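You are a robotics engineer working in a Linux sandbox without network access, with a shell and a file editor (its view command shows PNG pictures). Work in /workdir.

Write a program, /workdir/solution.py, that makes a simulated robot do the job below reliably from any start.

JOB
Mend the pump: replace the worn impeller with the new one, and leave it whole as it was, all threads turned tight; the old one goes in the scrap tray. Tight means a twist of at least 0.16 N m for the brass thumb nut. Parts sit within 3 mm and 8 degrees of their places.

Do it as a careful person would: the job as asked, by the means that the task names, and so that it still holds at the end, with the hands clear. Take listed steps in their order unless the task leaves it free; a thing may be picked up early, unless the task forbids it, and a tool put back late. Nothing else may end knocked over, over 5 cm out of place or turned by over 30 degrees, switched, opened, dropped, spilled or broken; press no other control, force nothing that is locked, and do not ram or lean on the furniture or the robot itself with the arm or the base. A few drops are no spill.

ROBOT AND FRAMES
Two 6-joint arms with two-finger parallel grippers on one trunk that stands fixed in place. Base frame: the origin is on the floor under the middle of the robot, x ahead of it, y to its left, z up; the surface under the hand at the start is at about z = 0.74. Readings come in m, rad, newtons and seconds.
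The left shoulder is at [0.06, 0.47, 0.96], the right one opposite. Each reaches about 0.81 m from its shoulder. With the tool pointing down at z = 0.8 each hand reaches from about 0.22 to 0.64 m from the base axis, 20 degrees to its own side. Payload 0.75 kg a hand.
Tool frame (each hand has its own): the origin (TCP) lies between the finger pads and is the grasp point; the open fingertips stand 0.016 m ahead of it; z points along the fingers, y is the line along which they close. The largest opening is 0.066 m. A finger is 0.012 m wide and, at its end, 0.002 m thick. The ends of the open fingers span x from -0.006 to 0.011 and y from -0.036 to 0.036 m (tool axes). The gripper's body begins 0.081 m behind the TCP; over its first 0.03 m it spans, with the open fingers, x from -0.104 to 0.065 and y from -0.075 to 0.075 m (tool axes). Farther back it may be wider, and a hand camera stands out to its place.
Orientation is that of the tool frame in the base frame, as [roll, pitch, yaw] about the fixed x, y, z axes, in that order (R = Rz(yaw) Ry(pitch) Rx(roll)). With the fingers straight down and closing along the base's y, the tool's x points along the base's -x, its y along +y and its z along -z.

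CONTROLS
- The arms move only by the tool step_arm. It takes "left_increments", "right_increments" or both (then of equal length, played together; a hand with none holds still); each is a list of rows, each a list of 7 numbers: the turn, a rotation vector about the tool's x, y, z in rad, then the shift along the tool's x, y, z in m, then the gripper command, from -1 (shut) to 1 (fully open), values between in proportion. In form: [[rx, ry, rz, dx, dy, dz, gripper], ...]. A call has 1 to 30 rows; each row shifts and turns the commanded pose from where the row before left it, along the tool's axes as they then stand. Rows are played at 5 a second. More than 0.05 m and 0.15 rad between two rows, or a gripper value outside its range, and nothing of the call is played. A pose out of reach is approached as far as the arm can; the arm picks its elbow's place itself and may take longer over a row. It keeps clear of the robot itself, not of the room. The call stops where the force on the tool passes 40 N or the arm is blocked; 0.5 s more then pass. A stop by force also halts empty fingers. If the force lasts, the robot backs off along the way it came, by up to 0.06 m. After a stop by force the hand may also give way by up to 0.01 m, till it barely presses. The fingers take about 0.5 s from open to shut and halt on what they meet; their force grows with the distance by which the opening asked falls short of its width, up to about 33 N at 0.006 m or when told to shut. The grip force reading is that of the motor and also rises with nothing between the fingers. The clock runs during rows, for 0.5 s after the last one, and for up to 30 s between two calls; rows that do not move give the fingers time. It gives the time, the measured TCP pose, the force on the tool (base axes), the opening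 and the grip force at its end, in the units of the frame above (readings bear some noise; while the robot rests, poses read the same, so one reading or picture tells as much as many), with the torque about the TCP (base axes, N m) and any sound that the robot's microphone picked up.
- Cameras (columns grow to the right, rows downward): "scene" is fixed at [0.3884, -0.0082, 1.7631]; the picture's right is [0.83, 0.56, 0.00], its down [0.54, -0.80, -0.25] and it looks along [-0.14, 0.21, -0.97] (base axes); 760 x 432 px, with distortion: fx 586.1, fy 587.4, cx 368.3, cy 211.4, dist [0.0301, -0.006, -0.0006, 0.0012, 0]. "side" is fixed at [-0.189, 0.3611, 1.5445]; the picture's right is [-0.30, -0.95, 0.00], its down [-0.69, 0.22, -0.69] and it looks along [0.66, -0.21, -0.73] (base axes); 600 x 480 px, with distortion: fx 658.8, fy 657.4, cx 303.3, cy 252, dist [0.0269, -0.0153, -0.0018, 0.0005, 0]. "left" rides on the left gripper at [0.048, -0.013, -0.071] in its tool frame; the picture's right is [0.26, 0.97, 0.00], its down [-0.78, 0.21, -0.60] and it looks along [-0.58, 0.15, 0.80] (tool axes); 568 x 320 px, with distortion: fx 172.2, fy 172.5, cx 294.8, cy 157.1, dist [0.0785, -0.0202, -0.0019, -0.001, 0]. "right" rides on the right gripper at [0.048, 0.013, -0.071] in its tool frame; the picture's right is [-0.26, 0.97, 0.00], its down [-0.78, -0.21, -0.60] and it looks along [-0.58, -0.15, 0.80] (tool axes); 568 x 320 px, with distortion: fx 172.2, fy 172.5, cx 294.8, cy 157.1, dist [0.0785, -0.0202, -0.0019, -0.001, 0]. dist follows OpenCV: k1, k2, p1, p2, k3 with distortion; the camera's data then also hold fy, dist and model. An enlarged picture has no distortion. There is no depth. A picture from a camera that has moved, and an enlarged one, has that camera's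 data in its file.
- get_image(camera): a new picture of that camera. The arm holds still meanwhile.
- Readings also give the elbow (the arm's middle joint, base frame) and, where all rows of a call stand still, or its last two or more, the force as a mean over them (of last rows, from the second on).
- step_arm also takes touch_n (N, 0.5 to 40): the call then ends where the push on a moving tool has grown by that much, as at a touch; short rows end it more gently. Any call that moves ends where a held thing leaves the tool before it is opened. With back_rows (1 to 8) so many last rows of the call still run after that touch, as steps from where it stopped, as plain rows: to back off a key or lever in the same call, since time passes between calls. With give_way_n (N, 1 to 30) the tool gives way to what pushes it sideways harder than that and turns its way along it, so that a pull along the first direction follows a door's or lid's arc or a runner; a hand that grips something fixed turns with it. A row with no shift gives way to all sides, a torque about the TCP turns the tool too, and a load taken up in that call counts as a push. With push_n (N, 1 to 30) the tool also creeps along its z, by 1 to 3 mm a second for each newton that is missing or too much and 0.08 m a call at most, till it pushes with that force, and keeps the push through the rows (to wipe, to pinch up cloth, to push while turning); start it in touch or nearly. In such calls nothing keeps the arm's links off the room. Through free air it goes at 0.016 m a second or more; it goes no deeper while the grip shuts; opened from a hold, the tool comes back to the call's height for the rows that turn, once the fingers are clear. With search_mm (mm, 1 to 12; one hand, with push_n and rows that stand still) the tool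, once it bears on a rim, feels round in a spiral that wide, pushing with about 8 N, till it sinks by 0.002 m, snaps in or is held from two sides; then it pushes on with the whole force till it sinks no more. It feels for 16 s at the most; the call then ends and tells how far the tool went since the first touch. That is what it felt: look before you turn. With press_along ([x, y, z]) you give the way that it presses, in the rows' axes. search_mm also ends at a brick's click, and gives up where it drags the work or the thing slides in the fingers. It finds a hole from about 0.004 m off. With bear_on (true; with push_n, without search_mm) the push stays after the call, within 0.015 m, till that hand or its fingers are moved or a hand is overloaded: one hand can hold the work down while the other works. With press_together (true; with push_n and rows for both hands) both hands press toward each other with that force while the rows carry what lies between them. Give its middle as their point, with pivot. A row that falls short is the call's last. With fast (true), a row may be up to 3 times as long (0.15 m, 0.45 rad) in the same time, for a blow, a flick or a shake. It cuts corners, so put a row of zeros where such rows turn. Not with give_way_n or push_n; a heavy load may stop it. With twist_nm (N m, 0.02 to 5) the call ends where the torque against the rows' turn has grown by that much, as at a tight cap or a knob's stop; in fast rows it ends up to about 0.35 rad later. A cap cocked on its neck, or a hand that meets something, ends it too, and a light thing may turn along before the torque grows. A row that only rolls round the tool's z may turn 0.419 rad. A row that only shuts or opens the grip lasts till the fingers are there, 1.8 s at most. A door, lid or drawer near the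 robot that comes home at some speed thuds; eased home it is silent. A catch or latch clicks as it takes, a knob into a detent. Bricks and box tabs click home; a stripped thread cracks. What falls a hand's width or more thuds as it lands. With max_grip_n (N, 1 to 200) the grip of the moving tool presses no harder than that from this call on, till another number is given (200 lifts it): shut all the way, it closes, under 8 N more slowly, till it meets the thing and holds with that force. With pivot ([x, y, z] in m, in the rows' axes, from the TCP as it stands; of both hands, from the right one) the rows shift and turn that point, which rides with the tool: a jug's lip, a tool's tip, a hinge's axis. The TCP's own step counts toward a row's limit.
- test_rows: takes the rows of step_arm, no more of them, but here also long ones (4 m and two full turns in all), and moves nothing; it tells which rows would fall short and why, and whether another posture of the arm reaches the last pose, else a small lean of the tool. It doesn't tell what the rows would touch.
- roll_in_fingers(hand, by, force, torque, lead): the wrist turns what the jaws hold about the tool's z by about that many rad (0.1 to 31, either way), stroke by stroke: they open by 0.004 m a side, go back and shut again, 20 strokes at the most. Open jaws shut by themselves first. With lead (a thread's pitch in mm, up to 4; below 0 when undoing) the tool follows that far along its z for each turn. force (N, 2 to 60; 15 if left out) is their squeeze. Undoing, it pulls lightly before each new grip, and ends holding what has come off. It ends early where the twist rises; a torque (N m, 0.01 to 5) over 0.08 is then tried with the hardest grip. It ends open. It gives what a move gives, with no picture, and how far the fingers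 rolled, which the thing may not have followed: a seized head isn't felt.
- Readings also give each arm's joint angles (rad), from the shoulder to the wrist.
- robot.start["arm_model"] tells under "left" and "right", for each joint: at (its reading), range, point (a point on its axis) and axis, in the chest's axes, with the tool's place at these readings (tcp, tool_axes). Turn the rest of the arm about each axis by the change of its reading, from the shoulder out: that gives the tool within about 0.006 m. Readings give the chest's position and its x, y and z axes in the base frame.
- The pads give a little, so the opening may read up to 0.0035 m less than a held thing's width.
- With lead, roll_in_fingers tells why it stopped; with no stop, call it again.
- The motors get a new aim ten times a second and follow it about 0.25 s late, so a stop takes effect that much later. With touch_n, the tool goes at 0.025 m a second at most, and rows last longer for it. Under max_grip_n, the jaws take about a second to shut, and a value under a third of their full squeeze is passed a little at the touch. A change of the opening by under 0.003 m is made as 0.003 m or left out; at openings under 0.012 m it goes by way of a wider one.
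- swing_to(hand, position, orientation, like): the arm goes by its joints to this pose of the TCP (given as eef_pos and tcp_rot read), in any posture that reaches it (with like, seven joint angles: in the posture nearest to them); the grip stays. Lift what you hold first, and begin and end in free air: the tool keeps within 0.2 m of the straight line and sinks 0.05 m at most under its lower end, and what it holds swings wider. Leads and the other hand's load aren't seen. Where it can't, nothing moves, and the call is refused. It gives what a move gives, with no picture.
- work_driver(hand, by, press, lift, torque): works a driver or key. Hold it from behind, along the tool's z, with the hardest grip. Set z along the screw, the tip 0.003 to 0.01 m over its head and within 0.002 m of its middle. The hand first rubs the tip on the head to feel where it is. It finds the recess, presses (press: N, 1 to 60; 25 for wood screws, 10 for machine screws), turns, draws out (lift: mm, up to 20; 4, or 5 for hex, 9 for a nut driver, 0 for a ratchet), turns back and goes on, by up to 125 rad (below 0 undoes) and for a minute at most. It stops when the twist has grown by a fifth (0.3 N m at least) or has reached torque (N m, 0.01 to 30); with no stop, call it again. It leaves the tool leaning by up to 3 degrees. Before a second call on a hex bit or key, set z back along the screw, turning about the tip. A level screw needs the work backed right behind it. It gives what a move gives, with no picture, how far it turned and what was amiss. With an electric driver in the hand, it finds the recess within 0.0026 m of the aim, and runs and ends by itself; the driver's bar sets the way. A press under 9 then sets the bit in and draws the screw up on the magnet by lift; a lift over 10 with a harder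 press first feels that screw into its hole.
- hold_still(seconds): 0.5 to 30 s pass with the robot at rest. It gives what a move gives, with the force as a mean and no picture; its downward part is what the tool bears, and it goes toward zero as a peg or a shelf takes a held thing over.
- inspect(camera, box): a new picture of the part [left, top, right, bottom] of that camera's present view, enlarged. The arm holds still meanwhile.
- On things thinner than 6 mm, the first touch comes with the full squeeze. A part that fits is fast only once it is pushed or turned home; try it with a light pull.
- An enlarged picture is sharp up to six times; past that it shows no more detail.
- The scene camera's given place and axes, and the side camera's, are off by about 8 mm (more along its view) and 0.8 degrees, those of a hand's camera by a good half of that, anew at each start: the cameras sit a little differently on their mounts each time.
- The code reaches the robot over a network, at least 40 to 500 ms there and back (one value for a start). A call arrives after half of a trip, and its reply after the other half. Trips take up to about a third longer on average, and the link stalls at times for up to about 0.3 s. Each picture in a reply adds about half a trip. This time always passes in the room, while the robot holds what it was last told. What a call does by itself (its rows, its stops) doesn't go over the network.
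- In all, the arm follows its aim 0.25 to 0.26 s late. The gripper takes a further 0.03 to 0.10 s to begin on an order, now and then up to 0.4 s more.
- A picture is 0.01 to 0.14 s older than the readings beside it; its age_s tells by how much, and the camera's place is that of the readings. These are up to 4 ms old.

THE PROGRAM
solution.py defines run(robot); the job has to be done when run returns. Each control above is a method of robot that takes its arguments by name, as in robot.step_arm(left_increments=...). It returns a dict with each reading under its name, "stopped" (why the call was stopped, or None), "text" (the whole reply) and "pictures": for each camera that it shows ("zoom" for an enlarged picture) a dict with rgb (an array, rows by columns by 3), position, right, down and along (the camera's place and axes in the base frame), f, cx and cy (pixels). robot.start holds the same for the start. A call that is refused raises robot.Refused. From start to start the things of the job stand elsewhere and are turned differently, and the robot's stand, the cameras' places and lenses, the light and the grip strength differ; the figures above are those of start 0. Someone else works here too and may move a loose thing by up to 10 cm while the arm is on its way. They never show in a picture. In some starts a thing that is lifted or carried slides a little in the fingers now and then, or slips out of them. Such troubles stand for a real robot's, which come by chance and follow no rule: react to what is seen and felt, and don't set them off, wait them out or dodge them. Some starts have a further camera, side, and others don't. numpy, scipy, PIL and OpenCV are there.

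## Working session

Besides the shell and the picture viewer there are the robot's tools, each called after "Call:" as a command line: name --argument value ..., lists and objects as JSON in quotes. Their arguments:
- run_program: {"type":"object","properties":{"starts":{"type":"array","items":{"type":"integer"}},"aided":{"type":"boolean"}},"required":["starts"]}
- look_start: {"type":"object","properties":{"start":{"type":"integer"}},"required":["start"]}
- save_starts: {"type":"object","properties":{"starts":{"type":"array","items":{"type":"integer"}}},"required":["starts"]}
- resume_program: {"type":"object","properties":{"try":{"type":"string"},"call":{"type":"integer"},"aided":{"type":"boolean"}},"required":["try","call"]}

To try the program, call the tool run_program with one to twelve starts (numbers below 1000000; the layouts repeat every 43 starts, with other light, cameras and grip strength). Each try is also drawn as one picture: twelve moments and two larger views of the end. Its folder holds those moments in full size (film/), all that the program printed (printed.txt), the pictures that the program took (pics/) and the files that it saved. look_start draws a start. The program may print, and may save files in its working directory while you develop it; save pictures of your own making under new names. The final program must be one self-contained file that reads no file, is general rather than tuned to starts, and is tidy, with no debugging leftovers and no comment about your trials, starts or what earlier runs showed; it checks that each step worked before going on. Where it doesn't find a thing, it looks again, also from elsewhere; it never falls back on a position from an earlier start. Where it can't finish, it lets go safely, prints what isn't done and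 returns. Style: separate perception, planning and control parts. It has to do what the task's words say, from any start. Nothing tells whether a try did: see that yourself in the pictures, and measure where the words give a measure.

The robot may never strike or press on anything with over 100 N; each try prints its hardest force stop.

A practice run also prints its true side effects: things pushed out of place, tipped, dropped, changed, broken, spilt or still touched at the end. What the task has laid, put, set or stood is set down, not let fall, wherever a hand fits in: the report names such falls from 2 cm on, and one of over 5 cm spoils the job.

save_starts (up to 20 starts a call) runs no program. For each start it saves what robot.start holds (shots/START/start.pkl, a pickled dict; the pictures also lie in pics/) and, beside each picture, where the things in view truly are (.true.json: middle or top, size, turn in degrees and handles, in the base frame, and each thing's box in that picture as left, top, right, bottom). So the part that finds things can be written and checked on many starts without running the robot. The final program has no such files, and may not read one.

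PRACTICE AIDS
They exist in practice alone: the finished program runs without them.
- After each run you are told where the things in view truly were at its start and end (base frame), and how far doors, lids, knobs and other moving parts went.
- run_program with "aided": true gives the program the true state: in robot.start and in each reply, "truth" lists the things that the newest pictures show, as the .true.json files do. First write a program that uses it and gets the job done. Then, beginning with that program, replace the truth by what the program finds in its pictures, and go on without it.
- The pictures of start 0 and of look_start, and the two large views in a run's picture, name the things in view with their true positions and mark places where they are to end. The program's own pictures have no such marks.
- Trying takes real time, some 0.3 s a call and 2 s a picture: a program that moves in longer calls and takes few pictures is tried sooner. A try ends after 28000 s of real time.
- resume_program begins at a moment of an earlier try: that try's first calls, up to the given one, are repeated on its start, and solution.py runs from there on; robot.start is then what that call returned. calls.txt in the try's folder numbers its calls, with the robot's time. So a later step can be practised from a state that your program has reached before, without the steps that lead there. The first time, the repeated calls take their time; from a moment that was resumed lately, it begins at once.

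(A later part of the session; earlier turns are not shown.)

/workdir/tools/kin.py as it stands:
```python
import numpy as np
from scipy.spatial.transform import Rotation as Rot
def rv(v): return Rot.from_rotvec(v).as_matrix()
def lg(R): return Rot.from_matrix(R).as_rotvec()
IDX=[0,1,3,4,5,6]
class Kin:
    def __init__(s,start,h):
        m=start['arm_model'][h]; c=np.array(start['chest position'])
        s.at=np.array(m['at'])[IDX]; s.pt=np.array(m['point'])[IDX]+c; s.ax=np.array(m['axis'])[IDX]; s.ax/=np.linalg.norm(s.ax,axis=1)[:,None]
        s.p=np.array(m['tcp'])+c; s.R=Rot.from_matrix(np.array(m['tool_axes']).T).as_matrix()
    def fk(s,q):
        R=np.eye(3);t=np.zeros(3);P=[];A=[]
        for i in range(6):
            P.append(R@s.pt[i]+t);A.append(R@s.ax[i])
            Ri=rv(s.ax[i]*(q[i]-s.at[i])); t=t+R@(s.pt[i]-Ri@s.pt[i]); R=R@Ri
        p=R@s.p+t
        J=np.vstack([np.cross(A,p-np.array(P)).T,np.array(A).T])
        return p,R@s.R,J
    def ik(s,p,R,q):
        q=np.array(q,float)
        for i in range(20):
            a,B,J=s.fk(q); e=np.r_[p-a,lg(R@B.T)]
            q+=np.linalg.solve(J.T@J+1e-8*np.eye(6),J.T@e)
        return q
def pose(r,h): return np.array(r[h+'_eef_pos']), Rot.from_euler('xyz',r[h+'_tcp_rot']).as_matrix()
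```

```bash
cd /workdir; cat src/see.py src/kin.py
```

```text
from world import *

# ---------------------------------------------------------------------------
# Perception: cameras, and what is found and measured with them. A camera is
# anything whose look(points) gives a view that is enlarged to these points.
# ---------------------------------------------------------------------------

LEVEL_DOUBT = np.array([3 * MM] * 3 + [0.5 * DEG] * 2 + [5 * DEG])
HELD_DOUBT = np.array([2 * MM] * 3 + [4 * DEG] * 3)
PUMP_DOUBT = np.array([1.5 * MM] * 3 + [0.4 * DEG] * 3)
GOOD_SUPPORT = 0.45


def take_view(robot, camera, lens, points=None):
    """A new picture; with points, enlarged to the part of the lens's view that holds them."""
    if points is None:
        reply = robot.get_image(camera=camera)
    else:
        size = np.array([lens.width, lens.height])
        pixels = np.clip(lens.project(points), 0, size)
        low, high = pixels.min(axis=0), pixels.max(axis=0)
        span = size * np.clip(((high - low) / size).max(), 1 / 6, 1)
        corner = np.clip((low + high - span) / 2, 0, size - span)
        reply = robot.inspect(camera=camera, box=[int(edge) for edge in np.r_[corner, corner + span]])
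    return View(next(iter(reply["pictures"].values())), lens.pose)


class FixedCamera:
    def __init__(self, robot, name):
        self.robot, self.name = robot, name
        self.lens = View(robot.start["pictures"][name])
        self.correction = np.eye(4)

    def look(self, points=None):
        self.lens.pose = self.correction @ self.lens.given_pose
        view = take_view(self.robot, self.name, self.lens, points)
        view.pose = self.correction @ view.given_pose
        return view


def search_step(reach):
    return max(reach / 12, 1.5 * MM)


def fit_near(view, shape, guess, doubt, reach=0.0, turns=(0,)):
    """A shape's fit, after a search within reach of the guess; None where the picture doesn't bear it out."""
    if reach > 0:
        guess = search(view, shape, guess, reach, search_step(reach), turns)[0]
    pixels = np.clip(1.7 * search_step(reach) / pixel_size(view, guess[:3, 3]), 6, 20)
    fit = fit_shape([view], shape, guess, doubt, pixels)
    return fit if fit.support > GOOD_SUPPORT and fit.count > 40 else None


def find_pump(camera, around, reach):
    """Where a fixed camera sees the assembled pump, or None."""
    pump = World(around).landmark()
    for guess in search(camera.look(), pump, around, reach, 8 * MM, np.arange(-90, 91, 15) * DEG, keep=3):
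        view = camera.look(ball(guess[:3, 3] - UP * 0.02, 0.11))
        fit = fit_near(view, pump, guess, [8 * MM] * 3 + [1 * DEG] * 2 + [3 * DEG], 0.012, np.arange(-12, 13, 3) * DEG)
        if fit and fit.support > 0.55:
            return fit.pose
    return None


def measure(camera, world, thing, guess, reach=0.0, turn=0.0):
    """The pose of a thing that stands upright within reach of the guess and turned by so much at most, or None."""
    view = camera.look(thing.outline(guess, reach + 8 * MM))
    view.blinds.append((world.solids(thing), np.eye(4), 0))
    fit = fit_near(view, thing.shape, guess, LEVEL_DOUBT, reach, thing.turns(search_step(reach), turn))
    if fit and thing.shape is IMPELLER and turn > thing.repeat / 2:
        # The vanes repeat twice as often as the square bore does.
        other = fit_near(view, IMPELLER, turned(fit.pose, thing.repeat), LEVEL_DOUBT)
        if other and other.support_of("bore") > fit.support_of("bore"):
            fit = other
    return fit and upright(fit.pose)


def measure_pump(camera, world, *without):
    """The pump's pose as this camera sees it from where it is now, or None."""
    view = camera.look(ball(world.pump[:3, 3], 0.07))
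    view.blinds += [(thing.shape, thing.pose, 1.5 * MM) for thing in without if thing.pose is not None]
    fit = fit_near(view, world.landmark(*without), world.pump, PUMP_DOUBT)
    return fit and fit.pose


def measure_shaft(camera, world):
    """How the bare shaft stands in the pump's frame, or None."""
    pump = measure_pump(camera, world)
    if pump is None:
        return None
    view = camera.look(ball(pump[:3, 3] + UP * SHAFT_HEIGHT / 2, 0.02))
    doubt = [0.5 * MM] * 3 + [0.3 * DEG] * 2 + [5 * DEG]
    fits = [fit_near(view, SHAFT, turned(pump, turn), doubt) for turn in np.arange(-45, 45, 10) * DEG]
    fit = max(filter(None, fits), key=lambda fit: fit.support, default=None)
    return fit and pose_of(rotation=rot_z(yaw_of(inverse(pump) @ fit.pose)))


def measure_hold(arm, world):
    """The pose, in the tool's frame, of the part that the arm holds, or None."""
    view = arm.look(arm.load.outline(arm.pose @ arm.hold, 8 * MM))
    view.blinds = view.blinds[:1] + [(world.solids(), np.eye(4), -2 * MM)]
    fit = fit_near(view, arm.load.shape, view.tool @ arm.hold, HELD_DOUBT)
    return fit and inverse(view.tool) @ fit.pose


def seek(camera, world, thing, around, reach):
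    """Search a camera's whole view for a thing on the table and check each candidate in an enlarged one."""
    view, solids = camera.look(), world.solids(thing)
    view.blinds.append((solids, np.eye(4), 0))

    def allowed(places):
        middles = places + UP * thing.height / 2
        if thing is world.tray:
            return view.pick(view.smooth, middles)[:, 1] > 15
        return (view.shows(middles) | (thing is world.leaflet)) & (solids.distance(middles, 0.01) > 0.008)

    step = np.clip(thing.radius / 12, 3 * MM, 12 * MM)
    start = pose_of([*around[:2], TABLE_LEVEL])
    for guess in search(view, thing.shape, start, reach, step, thing.turns(step), 4, allowed):
        pose = measure(camera, world, thing, guess, 3 * step, np.pi if isinstance(thing, Part) else 8 * DEG)
        if pose is not None:
            return pose
    return None


def map_table(view, centre):
    """Cells of the table's plane, and for each how far the bare table reaches around it."""
    cell = 4 * MM
    steps = np.arange(-110, 111) * cell
    cells = centre + np.stack(np.meshgrid(steps, steps, [0]), axis=-1).reshape(-1, 3)
    shades = np.log(cv2.GaussianBlur(view.rgb.astype(np.float32), (0, 0), 1.2) + 4)
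    shades = view.pick(shades, cells).reshape(len(steps), len(steps), 3)
    tint = shades - shades.mean(axis=2, keepdims=True)
    contrast = cv2.morphologyEx(shades.mean(axis=2), cv2.MORPH_GRADIENT, np.ones((3, 3)))
    plain = (contrast < 0.09) & view.shows(cells).reshape(contrast.shape)
    beside_pump = np.abs(np.hypot(*np.meshgrid(steps, steps)) - 0.135) < 0.025
    plain &= np.linalg.norm(tint - np.median(tint[beside_pump & plain], axis=0), axis=2) < 0.07
    plain = cv2.morphologyEx(plain.astype(np.uint8), cv2.MORPH_OPEN, np.ones((3, 3)))
    patches = cv2.connectedComponents(plain, connectivity=4)[1]
    shares = np.bincount(patches[beside_pump & (plain > 0)])
    bare = np.isin(patches, np.flatnonzero(shares > 0.1 * shares.sum())).astype(np.uint8)
    room = (cv2.distanceTransform(np.pad(bare, 1), cv2.DIST_L2, 5)[1:-1, 1:-1] + 2 * bare) * cell
    return cells.reshape(tint.shape)[::4, ::4].reshape(-1, 3), room[::4, ::4].ravel()
from geom import *

# ---------------------------------------------------------------------------
# Planning: the arm's kinematics and their calibration
# ---------------------------------------------------------------------------

MOVING_JOINTS = [0, 1, 3, 4, 5, 6]


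def sweep(start, end):
    """Joint positions on the straight way in joint space."""
    change = np.abs(end - start)
    count = int(np.ceil(max(change @ [18, 18, 16, 8, 8, 2.8], change.sum() / 0.13, 2)))
    return np.linspace(start, end, count + 1)[1:]


class Chain:
    """The arm as its motors report it: waist, shoulder, elbow and a spherical wrist."""

    def __init__(self, start, side):
        model = start["arm_model"][side]
        points = np.array(model["point"])[MOVING_JOINTS]
        at = np.array(model["at"])[MOVING_JOINTS]
        self.limits = np.array(model["range"])[MOVING_JOINTS]
        self.shoulder = points[1] + np.round(start["chest position"], 3)
        upper, fore = points[2] - points[1], points[4] - points[2]
        self.upper, self.fore, self.hand = length(upper), length(fore), length(model["tcp"] - points[4])
        self.crank = at[2] - np.arccos(unit(upper) @ unit(fore))
        mirror = np.sign(model["axis"][0][2])
        self.signs = np.array([mirror, 1, 1, mirror, 1, mirror])

    def links(self, joints):
        """The elbow, the wrist and the tool's pose."""
        waist, shoulder, elbow, roll, pitch, spin = joints * self.signs
        heading = rot_z(waist)
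        elbow_at = self.shoulder + heading @ rot([0, shoulder + self.crank, 0]) @ UP * self.upper
        forearm = heading @ rot([0, shoulder + elbow, 0])
        wrist_at = elbow_at + forearm[:, 2] * self.fore
        axes = forearm @ rot_z(roll) @ rot([0, pitch, 0]) @ rot_z(spin)
        return elbow_at, wrist_at, pose_of(wrist_at + axes[:, 2] * self.hand, axes)

    def forward(self, joints):
        return self.links(joints)[2]

    def inverse(self, poses):
        """Joint angles with the elbow up, for one pose or many; a pose out of reach gives the stretched arm."""
        x, y, z = np.moveaxis(poses[..., :3, 3] - poses[..., :3, 2] * self.hand - self.shoulder, -1, 0)
        cosine = (x * x + y * y + z * z - self.upper ** 2 - self.fore ** 2) / (2 * self.upper * self.fore)
        waist, bend = np.arctan2(y, x), np.arccos(np.clip(cosine, -1, 1))
        raised = np.arctan2(self.fore * np.sin(bend), self.upper + self.fore * np.cos(bend))
        shoulder, elbow = np.arctan2(np.hypot(x, y), z) - raised - self.crank, bend + self.crank
        forearm = Rotation.from_euler("ZY", np.c_[waist.ravel(), (shoulder + elbow).ravel()]).inv().as_matrix()
        rest = forearm.reshape(poses[..., :3, :3].shape) @ poses[..., :3, :3]
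        roll, spin = np.arctan2(rest[..., 1, 2], rest[..., 0, 2]), np.arctan2(rest[..., 2, 1], -rest[..., 2, 0])
        pitch = np.arccos(np.clip(rest[..., 2, 2], -1, 1))
        return np.stack([waist, shoulder, elbow, roll, pitch, spin], axis=-1) * self.signs

    def stretch(self, joints):
        """The distance from the shoulder to the wrist."""
        bend = joints[..., 2] - self.crank
        return np.sqrt(self.upper ** 2 + self.fore ** 2 + 2 * self.upper * self.fore * np.cos(bend))


class Calibration:
    """Where the tool truly is: offsets of the joints, of the arm's stand and of the camera on the hand."""

    JOINT_DOUBT = np.array([0.02, 0.02, 0.02, 0.06, 0.05, 0.03])
    STAND_DOUBT = np.array([0.012, 0.012, 0.006, 0.01, 0.01, 0.02])
    SIGHT_NOISE = np.array([0.25 * MM] * 3 + [0.12 * DEG] * 3)

    def __init__(self, chain, mount):
        self.chain = chain
        self.first_mount, self.mount_doubt = mount, np.array([4 * MM] * 3 + [0.5 * DEG] * 3)
        self.sightings = []
        self.set_values(np.zeros(18))

    def set_values(self, values):
        self.values = values
        self.offsets = values[:6]
        self.stand = nudged(pose_of(self.chain.shoulder), values[6:12]) @ pose_of(-self.chain.shoulder)
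        self.mount = nudged(self.first_mount, values[12:])

    def set_mount(self, mount):
        self.first_mount, self.mount_doubt = mount, np.array([0.15 * MM] * 3 + [0.12 * DEG] * 3)
        self.set_values(np.r_[self.values[:12], np.zeros(6)])

    def tool(self, joints):
        return self.stand @ self.chain.forward(joints + self.offsets)

    def camera(self, joints):
        return self.tool(joints) @ self.mount

    def joints(self, poses):
        return self.chain.inverse(inverse(self.stand) @ poses) - self.offsets

    def line(self, start, end, step=0.02):
        """Joint positions that carry the tool along a straight line."""
        twist = twist_between(start, end)
        count = int(np.ceil(max(length(twist[:3]) / step, length(twist[3:]) / 0.12, 1)))
        return [self.joints(nudged(start, twist * (k + 1) / count)) for k in range(count)]

    def add_sighting(self, joints, landmark, seen, information):
        """The landmark, whose true pose is known, was seen at a pose in the camera's frame."""
        spread = np.linalg.inv(information) + np.diag(self.SIGHT_NOISE ** 2)
        self.sightings.append((joints, landmark, seen, np.linalg.cholesky(np.linalg.inv(spread)).T))
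        self.solve()

    def misfit(self, values):
        self.set_values(values)
        misses = [weight @ twist_between(landmark, self.camera(joints) @ seen)
                  for joints, landmark, seen, weight in self.sightings]
        softened = [miss / (1 + miss @ miss / 36) ** 0.25 for miss in misses]
        return np.concatenate(softened + [values / np.r_[self.JOINT_DOUBT, self.STAND_DOUBT, self.mount_doubt]])

    def solve(self):
        self.set_values(least_squares(self.misfit, self.values, x_scale=1e-3, max_nfev=30).x)
```

```bash
cd /workdir; cat src/plan.py
```

```text
from see import *
from kin import *

# ---------------------------------------------------------------------------
# Planning: grasps, parking spots, strokes and routes. A part is gripped with
# the pads parallel to its axis; the hand may lean to reach farther.
# ---------------------------------------------------------------------------

LEANS = np.arange(-30, 51, 5) * DEG
YAWS = np.arange(24) * 15 * DEG
LEAN_COST = (LEANS[:, None] / (25 * DEG)) ** 2
RELAY_COST = 4.0
NEAREST, FARTHEST = 0.27, 0.585

Carry = namedtuple("Carry", "cost arm grasp spot")
Stroke = namedtuple("Stroke", "cost arm lean low high")


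def tool_axes(lean, yaw):
    """Fingers down, then leaning toward the heading yaw, with the camera's side underneath."""
    return rot_z(yaw) @ rot([0, -lean, 0]) @ np.diag([-1.0, 1.0, -1.0])


def grasp_of(part, lean, yaw):
    """The tool's pose in the part's frame: the axis crosses the middle of the pads, whose tips end at the grip level."""
    above_tips = 5.5 * MM * np.cos(lean) + 4.8 * MM * abs(np.sin(lean))
    return pose_of(UP * (part.grip_level + above_tips), tool_axes(lean, yaw)) @ pose_of(-mm(3.5, 0, 10.3))


@cache
def grasps_of(part):
    return np.array([[grasp_of(part, lean, yaw) for yaw in YAWS] for lean in LEANS])


@cache
def hand_points(opening):
    """Points on the hand in the tool's frame, and the extra room that each one needs."""
    fingers = finger_shape(opening).solids
    blades = [np.linspace(finger.corners[:4], finger.corners[4:], 10).reshape(-1, 3) for finger in fingers[::2]]
    knuckles = [finger.corners for finger in fingers[1::2]]
    boxes = [mm(*itertools.product(*sides)) for sides in (
        ((-35, 0, 35), (-75, -45, -15, 15, 45, 75), (-81, -111)), ((-113, -85, -60), (-23, 23), (-90, -140)),
        ((38, 66), (-28, 0, 28), (-62, -90)), ((-35, 35), (-35, 35), (-150, -190, -230)))]
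    groups = [np.vstack(group) for group in (blades, knuckles, boxes)]
    return np.vstack(groups), np.repeat(mm(0, 4, 10), [len(group) for group in groups])


def strain(arm, tools):
    """How hard each pose of the tool is for the arm; infinite where it can't be held well."""
    joints = arm.calibration.joints(tools)
    stretch = arm.chain.stretch(joints)
    room = np.minimum(joints - arm.chain.limits[:, 0], arm.chain.limits[:, 1] - joints).min(axis=-1)
    cost = (np.maximum(stretch - 0.5, 0) / 0.05) ** 2 + (np.maximum(stretch - 0.55, 0) / 0.015) ** 2
    possible = (stretch > NEAREST) & (stretch < FARTHEST) & (room > 0.1) & (joints[..., 4] > 0.3)
    return np.where(possible, cost, np.inf), joints


def stowed(arm):
    """The pose in which an arm waits, out of the fixed cameras' way."""
    heading = arm.chain.signs[0] * 25 * DEG
    return pose_of(arm.chain.shoulder + polar(0.22, heading, 0.1), tool_axes(0, heading))


def by_turn(first, second):
    """For each turn of a part, the sums of the costs of its grasps before and after that turn."""
    return first + np.stack([np.roll(second, -turn, axis=-1) for turn in range(len(YAWS))], axis=-3)


class Planner:
    def __init__(self, world, arms):
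        self.world, self.arms = world, arms
        self.kept_free = []

    def obstacles(self, arm, *without):
        """The table with its things, the robot's stand and shoulders, and the other arm's waiting hand."""
        obstacles, robot = self.world.solids(*without), Shape()
        obstacles.block((-1, -1, 0), (1.5, 1, TABLE_LEVEL))
        robot.block((-0.3, -0.65, 0), (0.18, 0.65, 0.835))
        for side in (-1, 1):
            robot.drum([(0.09, 0.835), (0.09, 1.3)], arm.chain.shoulder * [1, side, 1])
        robot.drum([(0.04, 1.03), (0.11, 1.12), (0.11, 1.35)], stowed(arm)[:3, 3] * [1, -1, 1])
        return obstacles.joined(robot, arm.calibration.stand)

    @staticmethod
    def clearance(obstacles, tools, opening, most, load=np.zeros((0, 3))):
        points, extra = hand_points(opening)
        points, extra = np.vstack([points, load]), np.r_[extra, np.zeros(len(load))]
        placed = points @ tools[:, :3, :3].swapaxes(1, 2) + tools[:, None, :3, 3]
        distance = obstacles.distance(placed.reshape(-1, 3), most + extra.max()).reshape(len(tools), -1)
        return np.minimum((distance - extra).min(axis=1), most)

    def costs(self, arm, tools, part, obstacles=None, spare_spin=True):
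        """The cost of gripping a part at these poses of the tool; without obstacles, a lower bound of it."""
        cost, joints = strain(arm, tools)
        if spare_spin:
            cost = np.where(np.abs(joints[..., 5]) < 2.7, cost + (joints[..., 5] / 3) ** 4, np.inf)
        possible = np.isfinite(cost)
        if obstacles is not None and possible.any():
            gap = self.clearance(obstacles, tools[possible], part.opening, 12 * MM)
            cost[possible] += np.where(gap > 1.5 * MM, ((12 * MM - gap) / (8 * MM)) ** 2, np.inf)
        return cost

    def spots(self, part):
        """Poses on the bare table where the part has room, and what each costs."""
        world = self.world
        room = np.minimum(world.room, world.solids(part).distance(world.cells + UP * 3 * MM, 0.2)) - part.radius
        for other, place in self.kept_free:
            if other is not part:
                room = np.minimum(room, np.linalg.norm(world.cells - place, axis=1) - other.radius - part.radius)
        away = np.linalg.norm(world.cells - world.table[:3, 3], axis=1)
        chosen = (room > 8 * MM) & (away < 0.34)
        cost = (np.maximum(55 * MM - room, 0) / (20 * MM)) ** 2 + (away / 0.25) ** 2
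        return np.array([pose_of(cell) for cell in world.cells[chosen]]).reshape(-1, 4, 4), cost[chosen]

    def carry(self, part, goal, ways, park=False):
        """The first leg of a part's way to its goal: straight there (spot is None) or to a spot on the table."""
        grasps, takes, gives, direct = grasps_of(part), {}, {}, []
        obstacles = {arm: self.obstacles(arm, part) for arm in self.arms}
        for arm in self.arms:
            takes[arm] = self.costs(arm, part.pose @ grasps, part, obstacles[arm]) + LEAN_COST
            ends = self.costs(arm, goal @ grasps, part, obstacles[arm])
            gives[arm] = np.tile(ends.reshape(len(LEANS), ways, -1).min(axis=1), ways)
            total = takes[arm] + gives[arm]
            direct.append(Carry(total.min(), arm, grasps.reshape(-1, 4, 4)[total.argmin()], None))
        best = Carry(np.inf, None, None, None) if park else min(direct, key=lambda carry: carry.cost)
        if best.cost < RELAY_COST + 2:
            return best

        def relay(spot, cost, obstacles):
            there = {arm: self.costs(arm, spot @ grasps, part, obstacles.get(arm)) for arm in self.arms}
            onward = np.min([by_turn(gives[arm] + LEAN_COST, there[arm]).min(axis=(1, 2)) for arm in self.arms], axis=0)
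            totals = np.array([by_turn(takes[arm], there[arm]) + onward[:, None, None] for arm in self.arms])
            arm, turn, lean, yaw = np.unravel_index(totals.argmin(), totals.shape)
            return Carry(totals.min() / 2 + cost + RELAY_COST, self.arms[arm], grasps[lean, yaw], turned(spot, YAWS[turn]))

        options = sorted(((relay(spot, cost, {}).cost, cost, spot) for spot, cost in zip(*self.spots(part))),
                         key=lambda option: option[0])
        for bound, cost, spot in options[:60]:
            if bound < best.cost - 0.2:
                best = min(best, relay(spot, cost, obstacles), key=lambda carry: carry.cost)
        return best if np.isfinite(best.cost) else None

    def landing(self, arm, poses, extra=0.0):
        """Of these poses for the held part, the one that the arm reaches best, or None."""
        tools, obstacles = np.asarray(poses) @ inverse(arm.hold), self.obstacles(arm)
        costs = self.costs(arm, tools, arm.load) + extra
        shortlist = np.argsort(costs)[:400]
        costs = self.costs(arm, tools[shortlist], arm.load, obstacles) + (extra + np.zeros(len(tools)))[shortlist]
        return poses[shortlist[costs.argmin()]] if np.isfinite(costs.min()) else None

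    def any_spot(self, arm):
        """A pose on the table for the held part, or None."""
        spots, costs = self.spots(arm.load)
        poses = [turned(spot, yaw) for spot in spots for yaw in YAWS[::2]]
        return self.landing(arm, poses, np.repeat(costs, len(YAWS[::2]))) if poses else None

    def stroke(self, nut):
        """The arm, lean and range of headings that turn a nut best; a stroke is a whole number of its flats."""
        tools, strokes = pose_of(apply(self.world.pump, nut.seat[:3, 3])) @ grasps_of(nut), []
        for arm in self.arms:
            costs = self.costs(arm, tools, nut, self.obstacles(arm, nut), spare_spin=False) + LEAN_COST
            spins = arm.calibration.joints(tools)[..., 5]
            for lean, first, steps in itertools.product(np.flatnonzero(LEANS >= 0), range(len(YAWS)), range(3, 22, 3)):
                window = (first + np.arange(steps + 1)) % len(YAWS)
                if np.abs(np.diff(spins[lean, window])).max() < 1:
                    strokes.append(Stroke(costs[lean, window].max() + len(YAWS) / steps, arm, LEANS[lean],
                                          YAWS[first], YAWS[first] + steps * YAWS[1]))
        best = min(strokes, key=lambda stroke: stroke.cost)
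        return best if np.isfinite(best.cost) else None

    def outlooks(self, arm, target, distances, count, room):
        """Poses from which the hand's camera sees a place: the easiest first, then as unlike as can be."""
        tools = np.array([pose_of(target, tool_axes(lean, yaw)) @ pose_of([0.3 * distance, 0, -distance])
                          for distance in distances for lean in np.arange(0, 46, 9) * DEG for yaw in YAWS])
        costs, joints = strain(arm, tools)
        away = np.linalg.norm(tools[:, :3, 3] - target, axis=1)
        costs += (joints[:, 5] / 2.2) ** 4 + (1 + tools[:, 2, 2]) * 8 + (away - away.min()) / 0.03
        costs[self.clearance(self.obstacles(arm), tools, FULL_OPENING, room) < room] = np.inf
        if not np.isfinite(costs.min()):
            return []
        chosen = [costs.argmin()]
        while len(chosen) < count:
            gaps = np.linalg.norm((joints[:, None] - joints[chosen]) * [3, 3, 2, 2, 2, 1], axis=2).min(axis=1)
            chosen.append(np.argmax(gaps * (gaps > 0) - 0.15 * costs))
        return list(tools[chosen])

    def route(self, arm, goal, room):
        """Joint positions that rise, sweep over and come down, as low as leaves this much room; or None."""
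        start, joints, obstacles = arm.pose, arm.calibration.joints, self.obstacles(arm)
        load = np.zeros((0, 3)) if arm.load is None else apply(arm.hold, arm.load.corners[::3])
        opening = round(max(arm.opening, arm.asked_opening), 3)
        for arch in (0, 0.15, 0.3, 0.5):
            for level in np.arange(min(start[2, 3], goal[2, 3]), 1.12, 0.015):
                up, over = [raised(pose, max(level - pose[2, 3], 0)) for pose in (start, goal)]
                if max(arm.chain.stretch(joints(pose)) for pose in (up, over)) > FARTHEST + 0.012:
                    break
                way = np.vstack([joints(up), sweep(joints(up), joints(over))])
                way += np.outer(np.sin(np.linspace(0, np.pi, len(way))), [0, -arch, 0, 0, arch, 0])
                tools = np.array([arm.calibration.tool(place) for place in way])
                if self.clearance(obstacles, tools, opening, room, load).min() >= room:
                    rise = arm.calibration.line(start, up) + [way[0]] if up[2, 3] > start[2, 3] else []
                    fall = [way[-1]] * 2 + arm.calibration.line(over, goal) if over[2, 3] > goal[2, 3] else []
                    return rise + list(way) + fall
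        return None
```

```bash
cd /workdir; cat src/arm.py
```

```text
from plan import *

# ---------------------------------------------------------------------------
# Control: one arm with its gripper and camera
# ---------------------------------------------------------------------------

FIRM_GRIP = 60


class Mishap(Exception):
    """A step went wrong in a way that another attempt may put right."""


class Impasse(Exception):
    """The job can't be finished."""


class Arm:
    """Poses are true poses of the tool; joints are as the motors report them, aim as they are commanded."""

    def __init__(self, robot, side):
        self.robot, self.side = robot, side
        self.chain = Chain(robot.start, side)
        self.read(robot.start)
        self.lens = View(robot.start["pictures"][side])
        self.read_mount = inverse(self.chain.forward(self.joints)) @ self.lens.given_pose
        self.calibration = Calibration(self.chain, self.read_mount)
        self.aim = self.resting_aim()
        self.asked_opening = FULL_OPENING
        self.load = self.hold = None
        self.pairs = []

    def read(self, reply):
        angles = reply[self.side + "_tcp_rot"]
        pose = pose_of(reply[self.side + "_eef_pos"], Rotation.from_euler("xyz", angles).as_matrix())
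        self.joints = self.chain.inverse(pose)
        self.opening = reply[self.side + "_grip_width"]
        self.upthrust = reply[self.side + "_ft_force"][2]
        self.twist = -pose[:3, 2] @ reply[self.side + "_torque"]
        self.reply = reply

    @property
    def pose(self):
        return self.calibration.tool(self.joints)

    def friction(self, joints):
        """How far each joint's aim must lead before the joint moves: (downward, upward)."""
        reach = length(self.chain.forward(joints)[:2, 3] - self.chain.shoulder[:2])
        half = np.array([3.1, 8 + 24 * reach, 6.3, 2.2, 3.6, 2.2]) * 1e-3
        sag = np.array([0, -35 * reach, -3, 0, 0, 0]) * 1e-3
        return sag - half, sag + half

    def resting_aim(self):
        return self.joints + np.mean(self.friction(self.joints), axis=0)

    def play(self, aims, **options):
        """Send aims for the joints as rows. A stop ends the series, and its reason is returned."""
        steps = []
        for before, after in zip([self.aim] + list(aims), aims):
            twist = twist_between(self.chain.forward(before), self.chain.forward(after))
            count = int(max(length(twist[:3]) / 0.045, length(twist[3:]) / 0.145)) + 1
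            poses = [self.chain.forward(before + (after - before) * k / count) for k in range(count + 1)]
            steps += [inverse(first) @ second for first, second in zip(poses, poses[1:])]
        grip = float(np.clip(2 * self.asked_opening / FULL_OPENING - 1, -1, 1))
        rows = [[*map(float, rot_vector(step[:3, :3])), *map(float, step[:3, 3]), grip] for step in steps]
        for batch in np.array_split(rows, (len(rows) + 29) // 30):
            self.read(self.robot.step_arm(**{self.side + "_increments": batch.tolist()}, **options))
            stopped = self.reply["stopped"] or ("out of reach" in self.reply["text"] and "the arm fell short")
            if stopped:
                self.aim = self.resting_aim()
                return stopped
        self.aim = np.array(aims[-1])
        return None

    def follow(self, path, free=True, **options):
        """Go through a list of joint positions, leading each joint by its friction; free: touching nothing."""
        start, before, lead, aims = self.joints, self.joints, self.aim - self.joints, []
        heading = np.zeros(6)
        for joints in path:
            low, high = self.friction(joints)
            step = joints - before
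            heading = np.where(np.abs(step) > 1e-4, np.sign(step), heading)
            lead = np.where(heading > 0, np.maximum(high, lead), np.where(heading < 0, np.minimum(low, lead), lead))
            aims.append(joints + lead)
            before = joints
        stopped = self.play(aims + aims[-1:] * 2, **options)
        if free and not stopped:
            sliding = heading * (self.joints - (path[-3] if len(path) > 2 else start)) > 3e-3
            self.aim += 0.6 * sliding * (self.joints + np.where(heading > 0, high, low) - self.aim)
        return stopped

    def go(self, path, free=True):
        """Follow a path that must not end in a stop or with the load gone."""
        stopped = self.follow(path, free)
        if self.load is not None and not self.grips(self.load):
            raise Mishap(f"the {self.load.name} left the fingers")
        if stopped:
            raise Mishap(stopped)

    def move(self, pose, step=0.02, free=True):
        self.go(self.calibration.line(self.pose, pose, step), free)

    def arc(self, start, centre, angle, rise=0.0):
        """Joint positions that swing the tool from a pose round an upright axis."""
        shares = np.linspace(0, 1, int(abs(angle) / 0.135) + 2)[1:]
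        return [self.calibration.joints(pose_of(centre + UP * rise * share, rot_z(angle * share)) @ shifted(start, -centre))
                for share in shares]

    def settle(self, pose, tolerance=0.5 * MM, height=1.0 * MM):
        """Friction makes the joints land a little off: nudge the fewest of them until the tool is there."""
        scale = np.array([tolerance, tolerance, height, 0.7 * DEG, 0.7 * DEG, 0.7 * DEG])
        for attempt in range(25):
            miss = twist_between(self.pose, pose) / scale
            if max(length(miss[:2]), abs(miss[2]), length(miss[3:5]), abs(miss[5])) < 1 + max(attempt - 12, 0) / 8:
                break
            effect = np.column_stack([twist_between(self.pose, self.calibration.tool(self.joints + 1e-5 * joint))
                                      for joint in np.eye(6)]) / 1e-5 / scale[:, None]
            plans = []
            for chosen in list(itertools.product((0, 1), repeat=6))[1:]:
                change = np.linalg.lstsq(effect * chosen, miss, rcond=None)[0] * chosen
                scatter = np.sum((effect * chosen * 1.2e-3) ** 2)
                plans.append((np.sum((effect @ change - miss) ** 2) + scatter, chosen, change))
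            self.go([self.joints + min(plans)[2]])
        self.relax()

    def relax(self):
        """Aim where the joints are, so that they neither creep nor press."""
        self.play([self.resting_aim()] * 2)

    def open(self, opening):
        self.asked_opening, self.load = opening, None
        self.play([self.aim] * 2)

    def shut(self):
        self.asked_opening = 0.0
        self.play([self.aim] * 2, max_grip_n=FIRM_GRIP)

    def grips(self, part):
        return abs(self.opening - part.grip_width) < 3.5 * MM

    def look(self, points=None):
        """A picture of the hand's camera, enlarged to the given points of the world."""
        self.lens.pose = self.calibration.camera(self.joints)
        view = take_view(self.robot, self.side, self.lens, points)
        view.joints = self.joints_in(view)
        view.tool = self.calibration.tool(view.joints)
        view.pose = view.tool @ self.calibration.mount
        view.blinds = [(finger_shape(self.opening), view.tool, 1.2 * MM)]
        if self.load is not None:
            view.blinds.append((self.load.shape, view.tool @ self.hold, 1.2 * MM))
        return view

    def joints_in(self, view):
        """The joints at the moment of a picture. Its given place differs from the readings by two fixed shifts."""
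        read, given = self.chain.forward(self.joints), view.given_pose @ inverse(self.read_mount)
        self.pairs.append((np.c_[read[:3, :3], np.eye(3)], given[:3, 3] - read[:3, 3]))
        terms, gaps = map(np.concatenate, zip(*self.pairs))
        shifts = np.linalg.solve(terms.T @ terms + 0.01 * np.eye(6), terms.T @ gaps)
        return self.chain.inverse(shifted(given, -self.pairs[-1][0] @ shifts))
```

```bash
cd /workdir; cat src/job.py
```

```text
from arm import *

# ---------------------------------------------------------------------------
# Control: the job, step by step
# ---------------------------------------------------------------------------

PITCH = 1.25 * MM
LOOSE_RISE = 6 * MM
FLAT = 45 * DEG
CONTACT_FORCE = 13.0
SEATED_TWIST = 0.15
TIGHT_TWIST = 0.28
AMPLE_TWIST = 0.38
LOOK_EVERY = 10.0
HOVER = 45 * MM


class Stuck(Mishap):
    """A part did not come along when it was lifted."""


class Mender:
    def __init__(self, robot):
        self.arms = [Arm(robot, side) for side in ("left", "right")]
        self.cameras = [FixedCamera(robot, name) for name in ("scene", "side") if name in robot.start["pictures"]]
        self.world = self.planner = self.active = None

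    # ----- Getting about

    def travel(self, arm, goal, room=20 * MM):
        if self.active not in (None, arm):
            self.stow()
        self.active = arm
        path = self.planner.route(arm, goal, room) or self.planner.route(arm, goal, room / 2)
        if path is None:
            raise Mishap("there is no clear way")
        arm.go(path)

    def stow(self):
        if self.active is not None:
            self.travel(self.active, stowed(self.active))
            self.active = None

    def hover(self, arm, tool):
        self.travel(arm, raised(tool, HOVER))

    # ----- Getting to know the scene and the arms

    def prepare(self):
        for arm in self.arms:
            arm.go(sweep(arm.joints, arm.chain.inverse(stowed(arm))))
        self.survey_pump()
        self.planner = Planner(self.world, self.arms)
        self.survey_table()
        self.planner.arms = [arm for arm in self.arms if self.calibrate(arm)]
        if not self.planner.arms:
            raise Impasse("neither hand's camera sees the pump")

    def survey_pump(self):
        """Find the pump, and put right the given places of the fixed cameras by it."""
        anchored = []
        for camera in self.cameras * 2:
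            around, reach = (self.world.pump, 0.06) if self.world else (pose_of([0.38, 0, TABLE_LEVEL + FLANGE_HEIGHT]), 0.42)
            seen = None if camera in anchored else find_pump(camera, around, reach)
            if seen is not None:
                self.world = self.world or World(pose_of([*seen[:2, 3], around[2, 3]], rot_z(yaw_of(seen))))
                camera.correction = self.world.pump @ inverse(seen)
                anchored.append(camera)
        if not anchored:
            raise Impasse("the pump is not to be seen")
        self.cameras = anchored

    def survey_table(self):
        world = self.world
        for thing in (world.leaflet, world.tray, world.new):
            for camera in self.cameras:
                if thing.pose is None:
                    thing.pose = seek(camera, world, thing, world.table[:3, 3], 0.5)
        maps = [map_table(camera.look(), world.table[:3, 3]) for camera in self.cameras]
        world.cells, world.room = maps[0][0], np.max([room for _, room in maps], axis=0)

    def calibrate(self, arm):
        """Find the camera's place on the hand from the fingers, then the arm's errors from views of the pump."""
        pump = self.world.pump
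        first = self.planner.outlooks(arm, pump[:3, 3], (0.17, 0.2, 0.24), 1, 45 * MM)
        if not first:
            return False
        self.find_mount(arm)
        self.travel(arm, first[0], 45 * MM)
        if not self.sight_pump(arm, 45 * MM):
            return False
        outlooks = self.planner.outlooks(arm, pump[:3, 3], (0.12, 0.15, 0.19), 6, 30 * MM)
        for outlook in sorted(outlooks, key=lambda tool: arm.calibration.joints(tool)[5]):
            with suppress(Mishap):
                self.travel(arm, outlook, 30 * MM)
                self.sight_pump(arm, 25 * MM)
        return len(arm.calibration.sightings) > 3

    @staticmethod
    def find_mount(arm):
        views, shapes = [], []
        for opening in mm(20, 44, 66):
            arm.open(opening)
            views.append(arm.look(apply(arm.pose, mm((0, -52, 15), (0, 52, 15), (15, 0, -15), (-10, 0, 20)))))
            views[-1].pose, views[-1].blinds = np.eye(4), []
            shapes.append(finger_shape(arm.opening))
        fit = fit_shape(views, shapes, inverse(arm.read_mount), [4 * MM] * 3 + [0.6 * DEG] * 3, 24)
        if fit.support > GOOD_SUPPORT:
            arm.calibration.set_mount(inverse(fit.pose))

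    def sight_pump(self, arm, reach):
        pump = self.world.pump
        view = arm.look(ball(pump[:3, 3] + UP * 0.01, 0.06 + reach))
        fit = fit_near(view, self.world.landmark(), pump, [8 * MM] * 3 + [4 * DEG] * 3, reach)
        if fit and fit.support > 0.55:
            arm.calibration.add_sighting(view.joints, pump, inverse(view.pose) @ fit.pose, fit.information)
            return True
        return False

    def find(self, thing, around):
        """Look for a thing that isn't where it was believed to be."""
        world, thing.pose = self.world, None
        self.stow()
        for reach in (0.15, 0.6):
            for camera in self.cameras:
                thing.pose = seek(camera, world, thing, around, reach)
                if thing.pose is not None:
                    return
        raise Impasse(f"the {thing.name} is not to be found")

    def locate(self, arm, thing, reach=0.0, turn=0.0):
        """Measure a thing anew with the hand's camera."""
        pose = measure(arm, self.world, thing, thing.pose, reach, turn)
        if pose is None:
            raise Lost(thing)
        thing.pose = pose

    # ----- Picking up and putting down

    def come_down(self, arm, part, grasp):
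        """From above a part, bring the open fingers round it."""
        for height, tolerance in ((18 * MM, 1.2 * MM), (0, 0.7 * MM)):
            tool = raised(part.pose @ grasp, height)
            arm.move(tool, 0.02 if height else 0.005)
            if arm.upthrust > CONTACT_FORCE + 5:
                raise Mishap("the fingers met something")
            arm.settle(tool, tolerance, 1.5 * tolerance)
        self.locate(arm, part)
        if length(twist_between(arm.pose, part.pose @ grasp)[:3]) > 1.5 * MM:
            arm.settle(part.pose @ grasp, 0.7 * MM)

    def pick(self, part, carry):
        """Grip a part and lift it; False if it doesn't stand as the plan took it to."""
        arm, believed = carry.arm, part.pose
        arm.open(part.opening)
        self.hover(arm, part.pose @ carry.grasp)
        self.locate(arm, part, 18 * MM, np.pi)
        turn = wrap(yaw_of(part.pose) - yaw_of(believed), 2 * np.pi / part.ways) * (part.shape is not NUT)
        part.pose = pose_of(part.pose[:3, 3], rot_z(yaw_of(believed) + turn))
        if abs(turn) > 8 * DEG:
            return False
        self.come_down(arm, part, carry.grasp)
        arm.shut()
        if not arm.grips(part):
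            raise Lost(part)
        arm.load, arm.hold = part, inverse(arm.pose) @ part.pose
        arm.hold[1, 3] = 0
        self.last_place, part.pose, start = part.pose, None, arm.pose
        stopped = arm.follow(arm.calibration.line(start, raised(start, 12 * MM), 4 * MM), free=False)
        if stopped or not arm.grips(part) or arm.pose[2, 3] < start[2, 3] + 5 * MM:
            arm.relax()
            arm.open(part.opening)
            part.pose = self.last_place
            raise Stuck(f"the {part.name} did not come along")
        arm.move(raised(start, 35 * MM), 0.008, free=False)
        self.check_hold(arm)
        return True

    def check_hold(self, arm):
        hold = measure_hold(arm, self.world)
        if hold is not None:
            arm.hold = hold

    def lower(self, arm, pose):
        """Lower the held part until something bears it; how far above this pose it then is."""
        tool = pose @ inverse(arm.hold)
        for height in np.arange(arm.pose[2, 3] - tool[2, 3] - 2 * MM, -5 * MM, -2 * MM):
            arm.move(raised(tool, height), free=False)
            if arm.upthrust > CONTACT_FORCE:
                break
        return arm.pose[2, 3] - tool[2, 3]

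    def release(self, arm):
        """Let go of the held part where it is, draw back, and see how it stands."""
        part = arm.load
        arm.relax()
        part.pose = upright(arm.pose @ arm.hold)
        arm.open(part.opening)
        arm.move(raised(arm.pose, 35 * MM), 0.008)
        self.locate(arm, part, 6 * MM)

    def set_down(self, arm, pose):
        self.travel(arm, raised(pose, 30 * MM) @ inverse(arm.hold))
        self.check_hold(arm)
        tool = raised(pose, 7 * MM) @ inverse(arm.hold)
        arm.move(tool, 0.008)
        arm.settle(tool, 2 * MM, 2 * MM)
        if self.lower(arm, pose) > 5 * MM:
            raise Mishap("something is in the way")
        self.release(arm)

    def slide_on(self, arm, pose):
        """Line the held part up over its peg by the hand's camera, and slide it down."""
        world, part = self.world, arm.load
        seat = inverse(world.pump) @ pose
        above = raised(seat, part.peg_top + 2 * MM - seat[2, 3])
        self.travel(arm, raised(world.pump @ above, 22 * MM) @ inverse(arm.hold))
        self.check_hold(arm)
        pump = world.pump
        arm.move(raised(pump @ above, 3 * MM) @ inverse(arm.hold), 0.008)
        for _ in range(3):
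            for _ in range(3):
                arm.settle(pump @ above @ inverse(arm.hold), 0.4 * MM, 0.8 * MM)
                self.check_hold(arm)
                seen = measure_pump(arm, world)
                pump = pump if seen is None else seen
                miss = twist_between(pump @ above, arm.pose @ arm.hold)
                if length(miss[:2]) < 0.45 * MM and length(miss[3:]) < 1.2 * DEG:
                    break
            if self.lower(arm, pump @ seat) < 3 * MM:
                return self.release(arm)
            arm.move(raised(pump @ above, 1 * MM) @ inverse(arm.hold), 0.005, free=False)
        raise Mishap(f"the {part.name} does not slide on")

    def goal_of(self, part):
        """Where a part belongs now, and in how many ways it may stand there."""
        world = self.world
        if part is world.worn:
            return pose_of([*world.tray.pose[:2, 3], TABLE_LEVEL + 4 * MM], world.tray.pose[:3, :3]), len(YAWS)
        if part is world.new:
            return world.pump @ world.shaft @ part.seat, part.ways
        return raised(world.pump @ part.seat, LOOSE_RISE * (part.shape is NUT)), part.ways

    def deliver(self, arm, carry):
        """Take the held part where the plan says, or else to any spot; True if that was its goal."""
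        world, part = self.world, arm.load
        if carry.spot is None:
            goal, ways = self.goal_of(part)
            pose = self.planner.landing(arm, [turned(goal, turn) for turn in YAWS[::len(YAWS) // ways]])
            if pose is not None and part is world.worn:
                self.travel(arm, raised(pose, 75 * MM) @ inverse(arm.hold))
                self.locate(arm, world.tray, 18 * MM, 10 * DEG)
                self.set_down(arm, pose_of(self.goal_of(part)[0][:3, 3], pose[:3, :3]))
                return True
            if pose is not None:
                self.slide_on(arm, pose)
                return True
        pose = None if carry.spot is None else self.planner.landing(arm, [turned(carry.spot, turn) for turn in YAWS[[0, 1, -1]]])
        pose = self.planner.any_spot(arm) if pose is None else pose
        if pose is None:
            raise Impasse(f"there is no room for the {part.name}")
        self.set_down(arm, pose)
        return False

    def is_home(self, part):
        goal, _ = self.goal_of(part)
        miss = apply(inverse(goal), part.pose[:3, 3])
        if part is self.world.worn:
            return np.all(np.abs(miss) < mm(35, 50, 6))
        return length(miss[:2]) < 2 * MM and abs(miss[2]) < 2.5 * MM

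    def bring(self, part, park=False):
        """Bring a part to its goal, by way of the table if need be; or park it on the table."""
        carry = None
        for _ in range(10):
            try:
                if carry is None or carry.arm.load is None:
                    carry = self.planner.carry(part, *self.goal_of(part), park)
                    if carry is None:
                        raise Impasse(f"the {part.name} is out of reach")
                    if not self.pick(part, carry):
                        continue
                self.deliver(carry.arm, carry)
                if park or self.is_home(part):
                    return
            except Stuck:
                if part.shape is not NUT:
                    continue
                self.unscrew(part, 1.5)
            except Mishap as mishap:
                self.recover(mishap)
        raise Impasse(f"the {part.name} could not be moved")

    def recover(self, mishap):
        """Back away upward, and look for whatever has gone missing."""
        arm, lost = self.active, mishap.thing if isinstance(mishap, Lost) else None
        if arm is not None:
            if arm.load is not None and not arm.grips(arm.load):
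                lost = arm.load
                lost.pose = upright(arm.pose @ arm.hold)
            if arm.load is None or lost is arm.load:
                arm.open(max(arm.asked_opening, 35 * MM))
            arm.follow(arm.calibration.line(arm.pose, raised(arm.pose, 25 * MM), 0.008), free=False)
        if lost is not None:
            self.find(lost, lost.pose[:3, 3])

    # ----- Turning the nuts

    def reach_nut(self, nut, way):
        """Bring the open fingers round a nut, at the start of a stroke that turns it this way."""
        stroke = self.planner.stroke(nut)
        if stroke is None:
            raise Impasse(f"{nut.name} is out of reach")
        nut.pose = pose_of(nut.pose[:3, 3])
        grasp = grasp_of(nut, stroke.lean, stroke.low if way > 0 else stroke.high)
        stroke.arm.open(nut.opening)
        self.hover(stroke.arm, nut.pose @ grasp)
        self.locate(stroke.arm, nut, 6 * MM)
        nut.pose = pose_of(nut.pose[:3, 3])
        self.come_down(stroke.arm, nut, grasp)
        nut.pose = pose_of(nut.pose[:3, 3])
        return stroke

    def swing_open(self, stroke, nut, heading, to):
        """Let go of the nut and swing the open fingers to another heading."""
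        arm = stroke.arm
        arm.relax()
        arm.open(nut.opening)
        arm.go(arm.arc(nut.pose @ grasp_of(nut, stroke.lean, heading), nut.pose[:3, 3], to - heading))
        arm.settle(nut.pose @ grasp_of(nut, stroke.lean, to), 0.9 * MM, 1.2 * MM)

    def grip_nut(self, arm, nut):
        arm.shut()
        if not arm.grips(nut):
            raise Mishap(f"the fingers missed {nut.name}")

    def rise_of(self, nut):
        return (inverse(self.world.pump @ nut.seat) @ nut.pose)[2, 3]

    def feel_flats(self, stroke, nut, way):
        """Grip a nut at three headings; the openings tell at which one near the stroke's start its flats lie."""
        start = heading = stroke.low if way > 0 else stroke.high
        turns, widths = np.arange(3) * FLAT / 3, []
        for turn in turns:
            if turn:
                self.swing_open(stroke, nut, heading, start + way * turn)
            self.grip_nut(stroke.arm, nut)
            heading = start + way * turn
            widths.append(stroke.arm.opening)
        flats = start + way * ((np.angle(-np.dot(widths, np.exp(8j * turns))) / 8 + 0.1) % FLAT - 0.1)
        self.swing_open(stroke, nut, heading, flats)
        return flats

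    def leave_nut(self, arm, nut):
        arm.open(nut.opening)
        arm.move(raised(arm.pose, 35 * MM), 0.008)
        self.locate(arm, nut, 6 * MM)

    def unscrew(self, nut, turns=6.6):
        stroke = self.reach_nut(nut, 1)
        arm, begin = stroke.arm, self.feel_flats(stroke, nut, 1)
        turned_by = looked = 0.0
        while True:
            self.grip_nut(arm, nut)
            angle = stroke.high - begin
            rise = np.clip(LOOSE_RISE - self.rise_of(nut), 0, PITCH * angle / (2 * np.pi))
            arm.go(arm.arc(arm.pose, nut.pose[:3, 3], angle, rise), free=False)
            nut.pose, begin, turned_by = raised(nut.pose, rise), stroke.low, turned_by + angle
            if turned_by > turns * 2 * np.pi:
                break
            self.swing_open(stroke, nut, stroke.high, stroke.low)
            if turned_by > looked + LOOK_EVERY:
                self.locate(arm, nut)
                nut.pose, looked = pose_of(nut.pose[:3, 3]), turned_by
        arm.relax()
        self.leave_nut(arm, nut)

    def run_down(self, nut):
        """Turn a nut down its stud till it resists."""
        stroke = self.reach_nut(nut, -1)
        arm, angle = stroke.arm, stroke.low - stroke.high
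        turned_by = looked = 0.0
        while turned_by < 9 * 2 * np.pi:
            self.grip_nut(arm, nut)
            start, sink = arm.pose, np.clip(self.rise_of(nut), 0, -PITCH * angle / (2 * np.pi))
            stopped = arm.follow(arm.arc(start, nut.pose[:3, 3], angle, -sink), False, twist_nm=SEATED_TWIST)
            share = ((yaw_of(start @ inverse(arm.pose)) + 0.2) % (2 * np.pi) - 0.2) / -angle if stopped else 1
            nut.pose, turned_by = raised(nut.pose, -sink * share), turned_by - angle * share
            if (stopped or arm.twist > 1.5 * SEATED_TWIST) and self.rise_of(nut) < 2 * MM:
                break
            self.swing_open(stroke, nut, stroke.high + angle * share, stroke.high)
            if stopped or turned_by > looked + LOOK_EVERY:
                self.locate(arm, nut)
                nut.pose, looked = pose_of(nut.pose[:3, 3]), turned_by
        self.leave_nut(arm, nut)

    def tighten(self, nut):
        """Turn a nut on by its flats, in small steps; True once its twist is high enough."""
        stroke = self.reach_nut(nut, -1)
        arm, begin, most = stroke.arm, self.feel_flats(stroke, nut, -1), 0.0
        for _ in range(3):
            self.grip_nut(arm, nut)
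            start, lead, narrowest, before = arm.pose, arm.aim - arm.joints, arm.opening, 0.0
            for heading in np.arange(begin - 0.04, stroke.low - 0.15, -0.04)[:24]:
                arm.play([arm.arc(start, nut.pose[:3, 3], heading - begin)[-1] + lead] * 3)
                most = max(most, (before + arm.twist) / 2 / np.cos(stroke.lean))
                before, narrowest = arm.twist, min(narrowest, arm.opening)
                if most > AMPLE_TWIST or arm.opening > narrowest + 0.7 * MM:
                    break
            if most > TIGHT_TWIST:
                break
            begin = stroke.high + 0.1 - (stroke.high + 0.1 - heading) % FLAT
            self.swing_open(stroke, nut, heading, begin)
        self.leave_nut(arm, nut)
        return most > TIGHT_TWIST

    # ----- The job

    def look_at_shaft(self):
        world = self.world
        views = [(arm, tool) for arm in self.planner.arms for tool in self.planner.outlooks(arm, world.pump[:3, 3], (0.09, 0.13), 2, 25 * MM)]
        for arm, tool in sorted(views, key=lambda view: view[0] is not self.active):
            self.travel(arm, tool)
            shaft = measure_shaft(arm, world)
            if shaft is not None:
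                world.shaft = shaft
                return
        raise Impasse("the bare shaft is not to be seen")

    def mend(self):
        self.prepare()
        world = self.world
        spot = self.planner.carry(world.cover, *self.goal_of(world.cover), park=True)
        self.planner.kept_free = [(world.cover, spot.spot[:3, 3])] if spot else []
        for nut in world.nuts:
            self.unscrew(nut)
            self.bring(nut, park=True)
        self.bring(world.cover, park=True)
        self.planner.kept_free = []
        self.bring(world.worn)
        self.look_at_shaft()
        self.bring(world.new)
        self.bring(world.cover)
        for nut in world.nuts:
            self.bring(nut)
            self.run_down(nut)
        for nut in world.nuts * 2:
            if not self.tighten(nut):
                self.run_down(nut)
                self.tighten(nut)
        self.stow()


class Lost(Mishap):
    def __init__(self, thing):
        super().__init__(f"the {thing.name} is not where it was")
        self.thing = thing


def run(robot):
    Mender(robot).mend()
```

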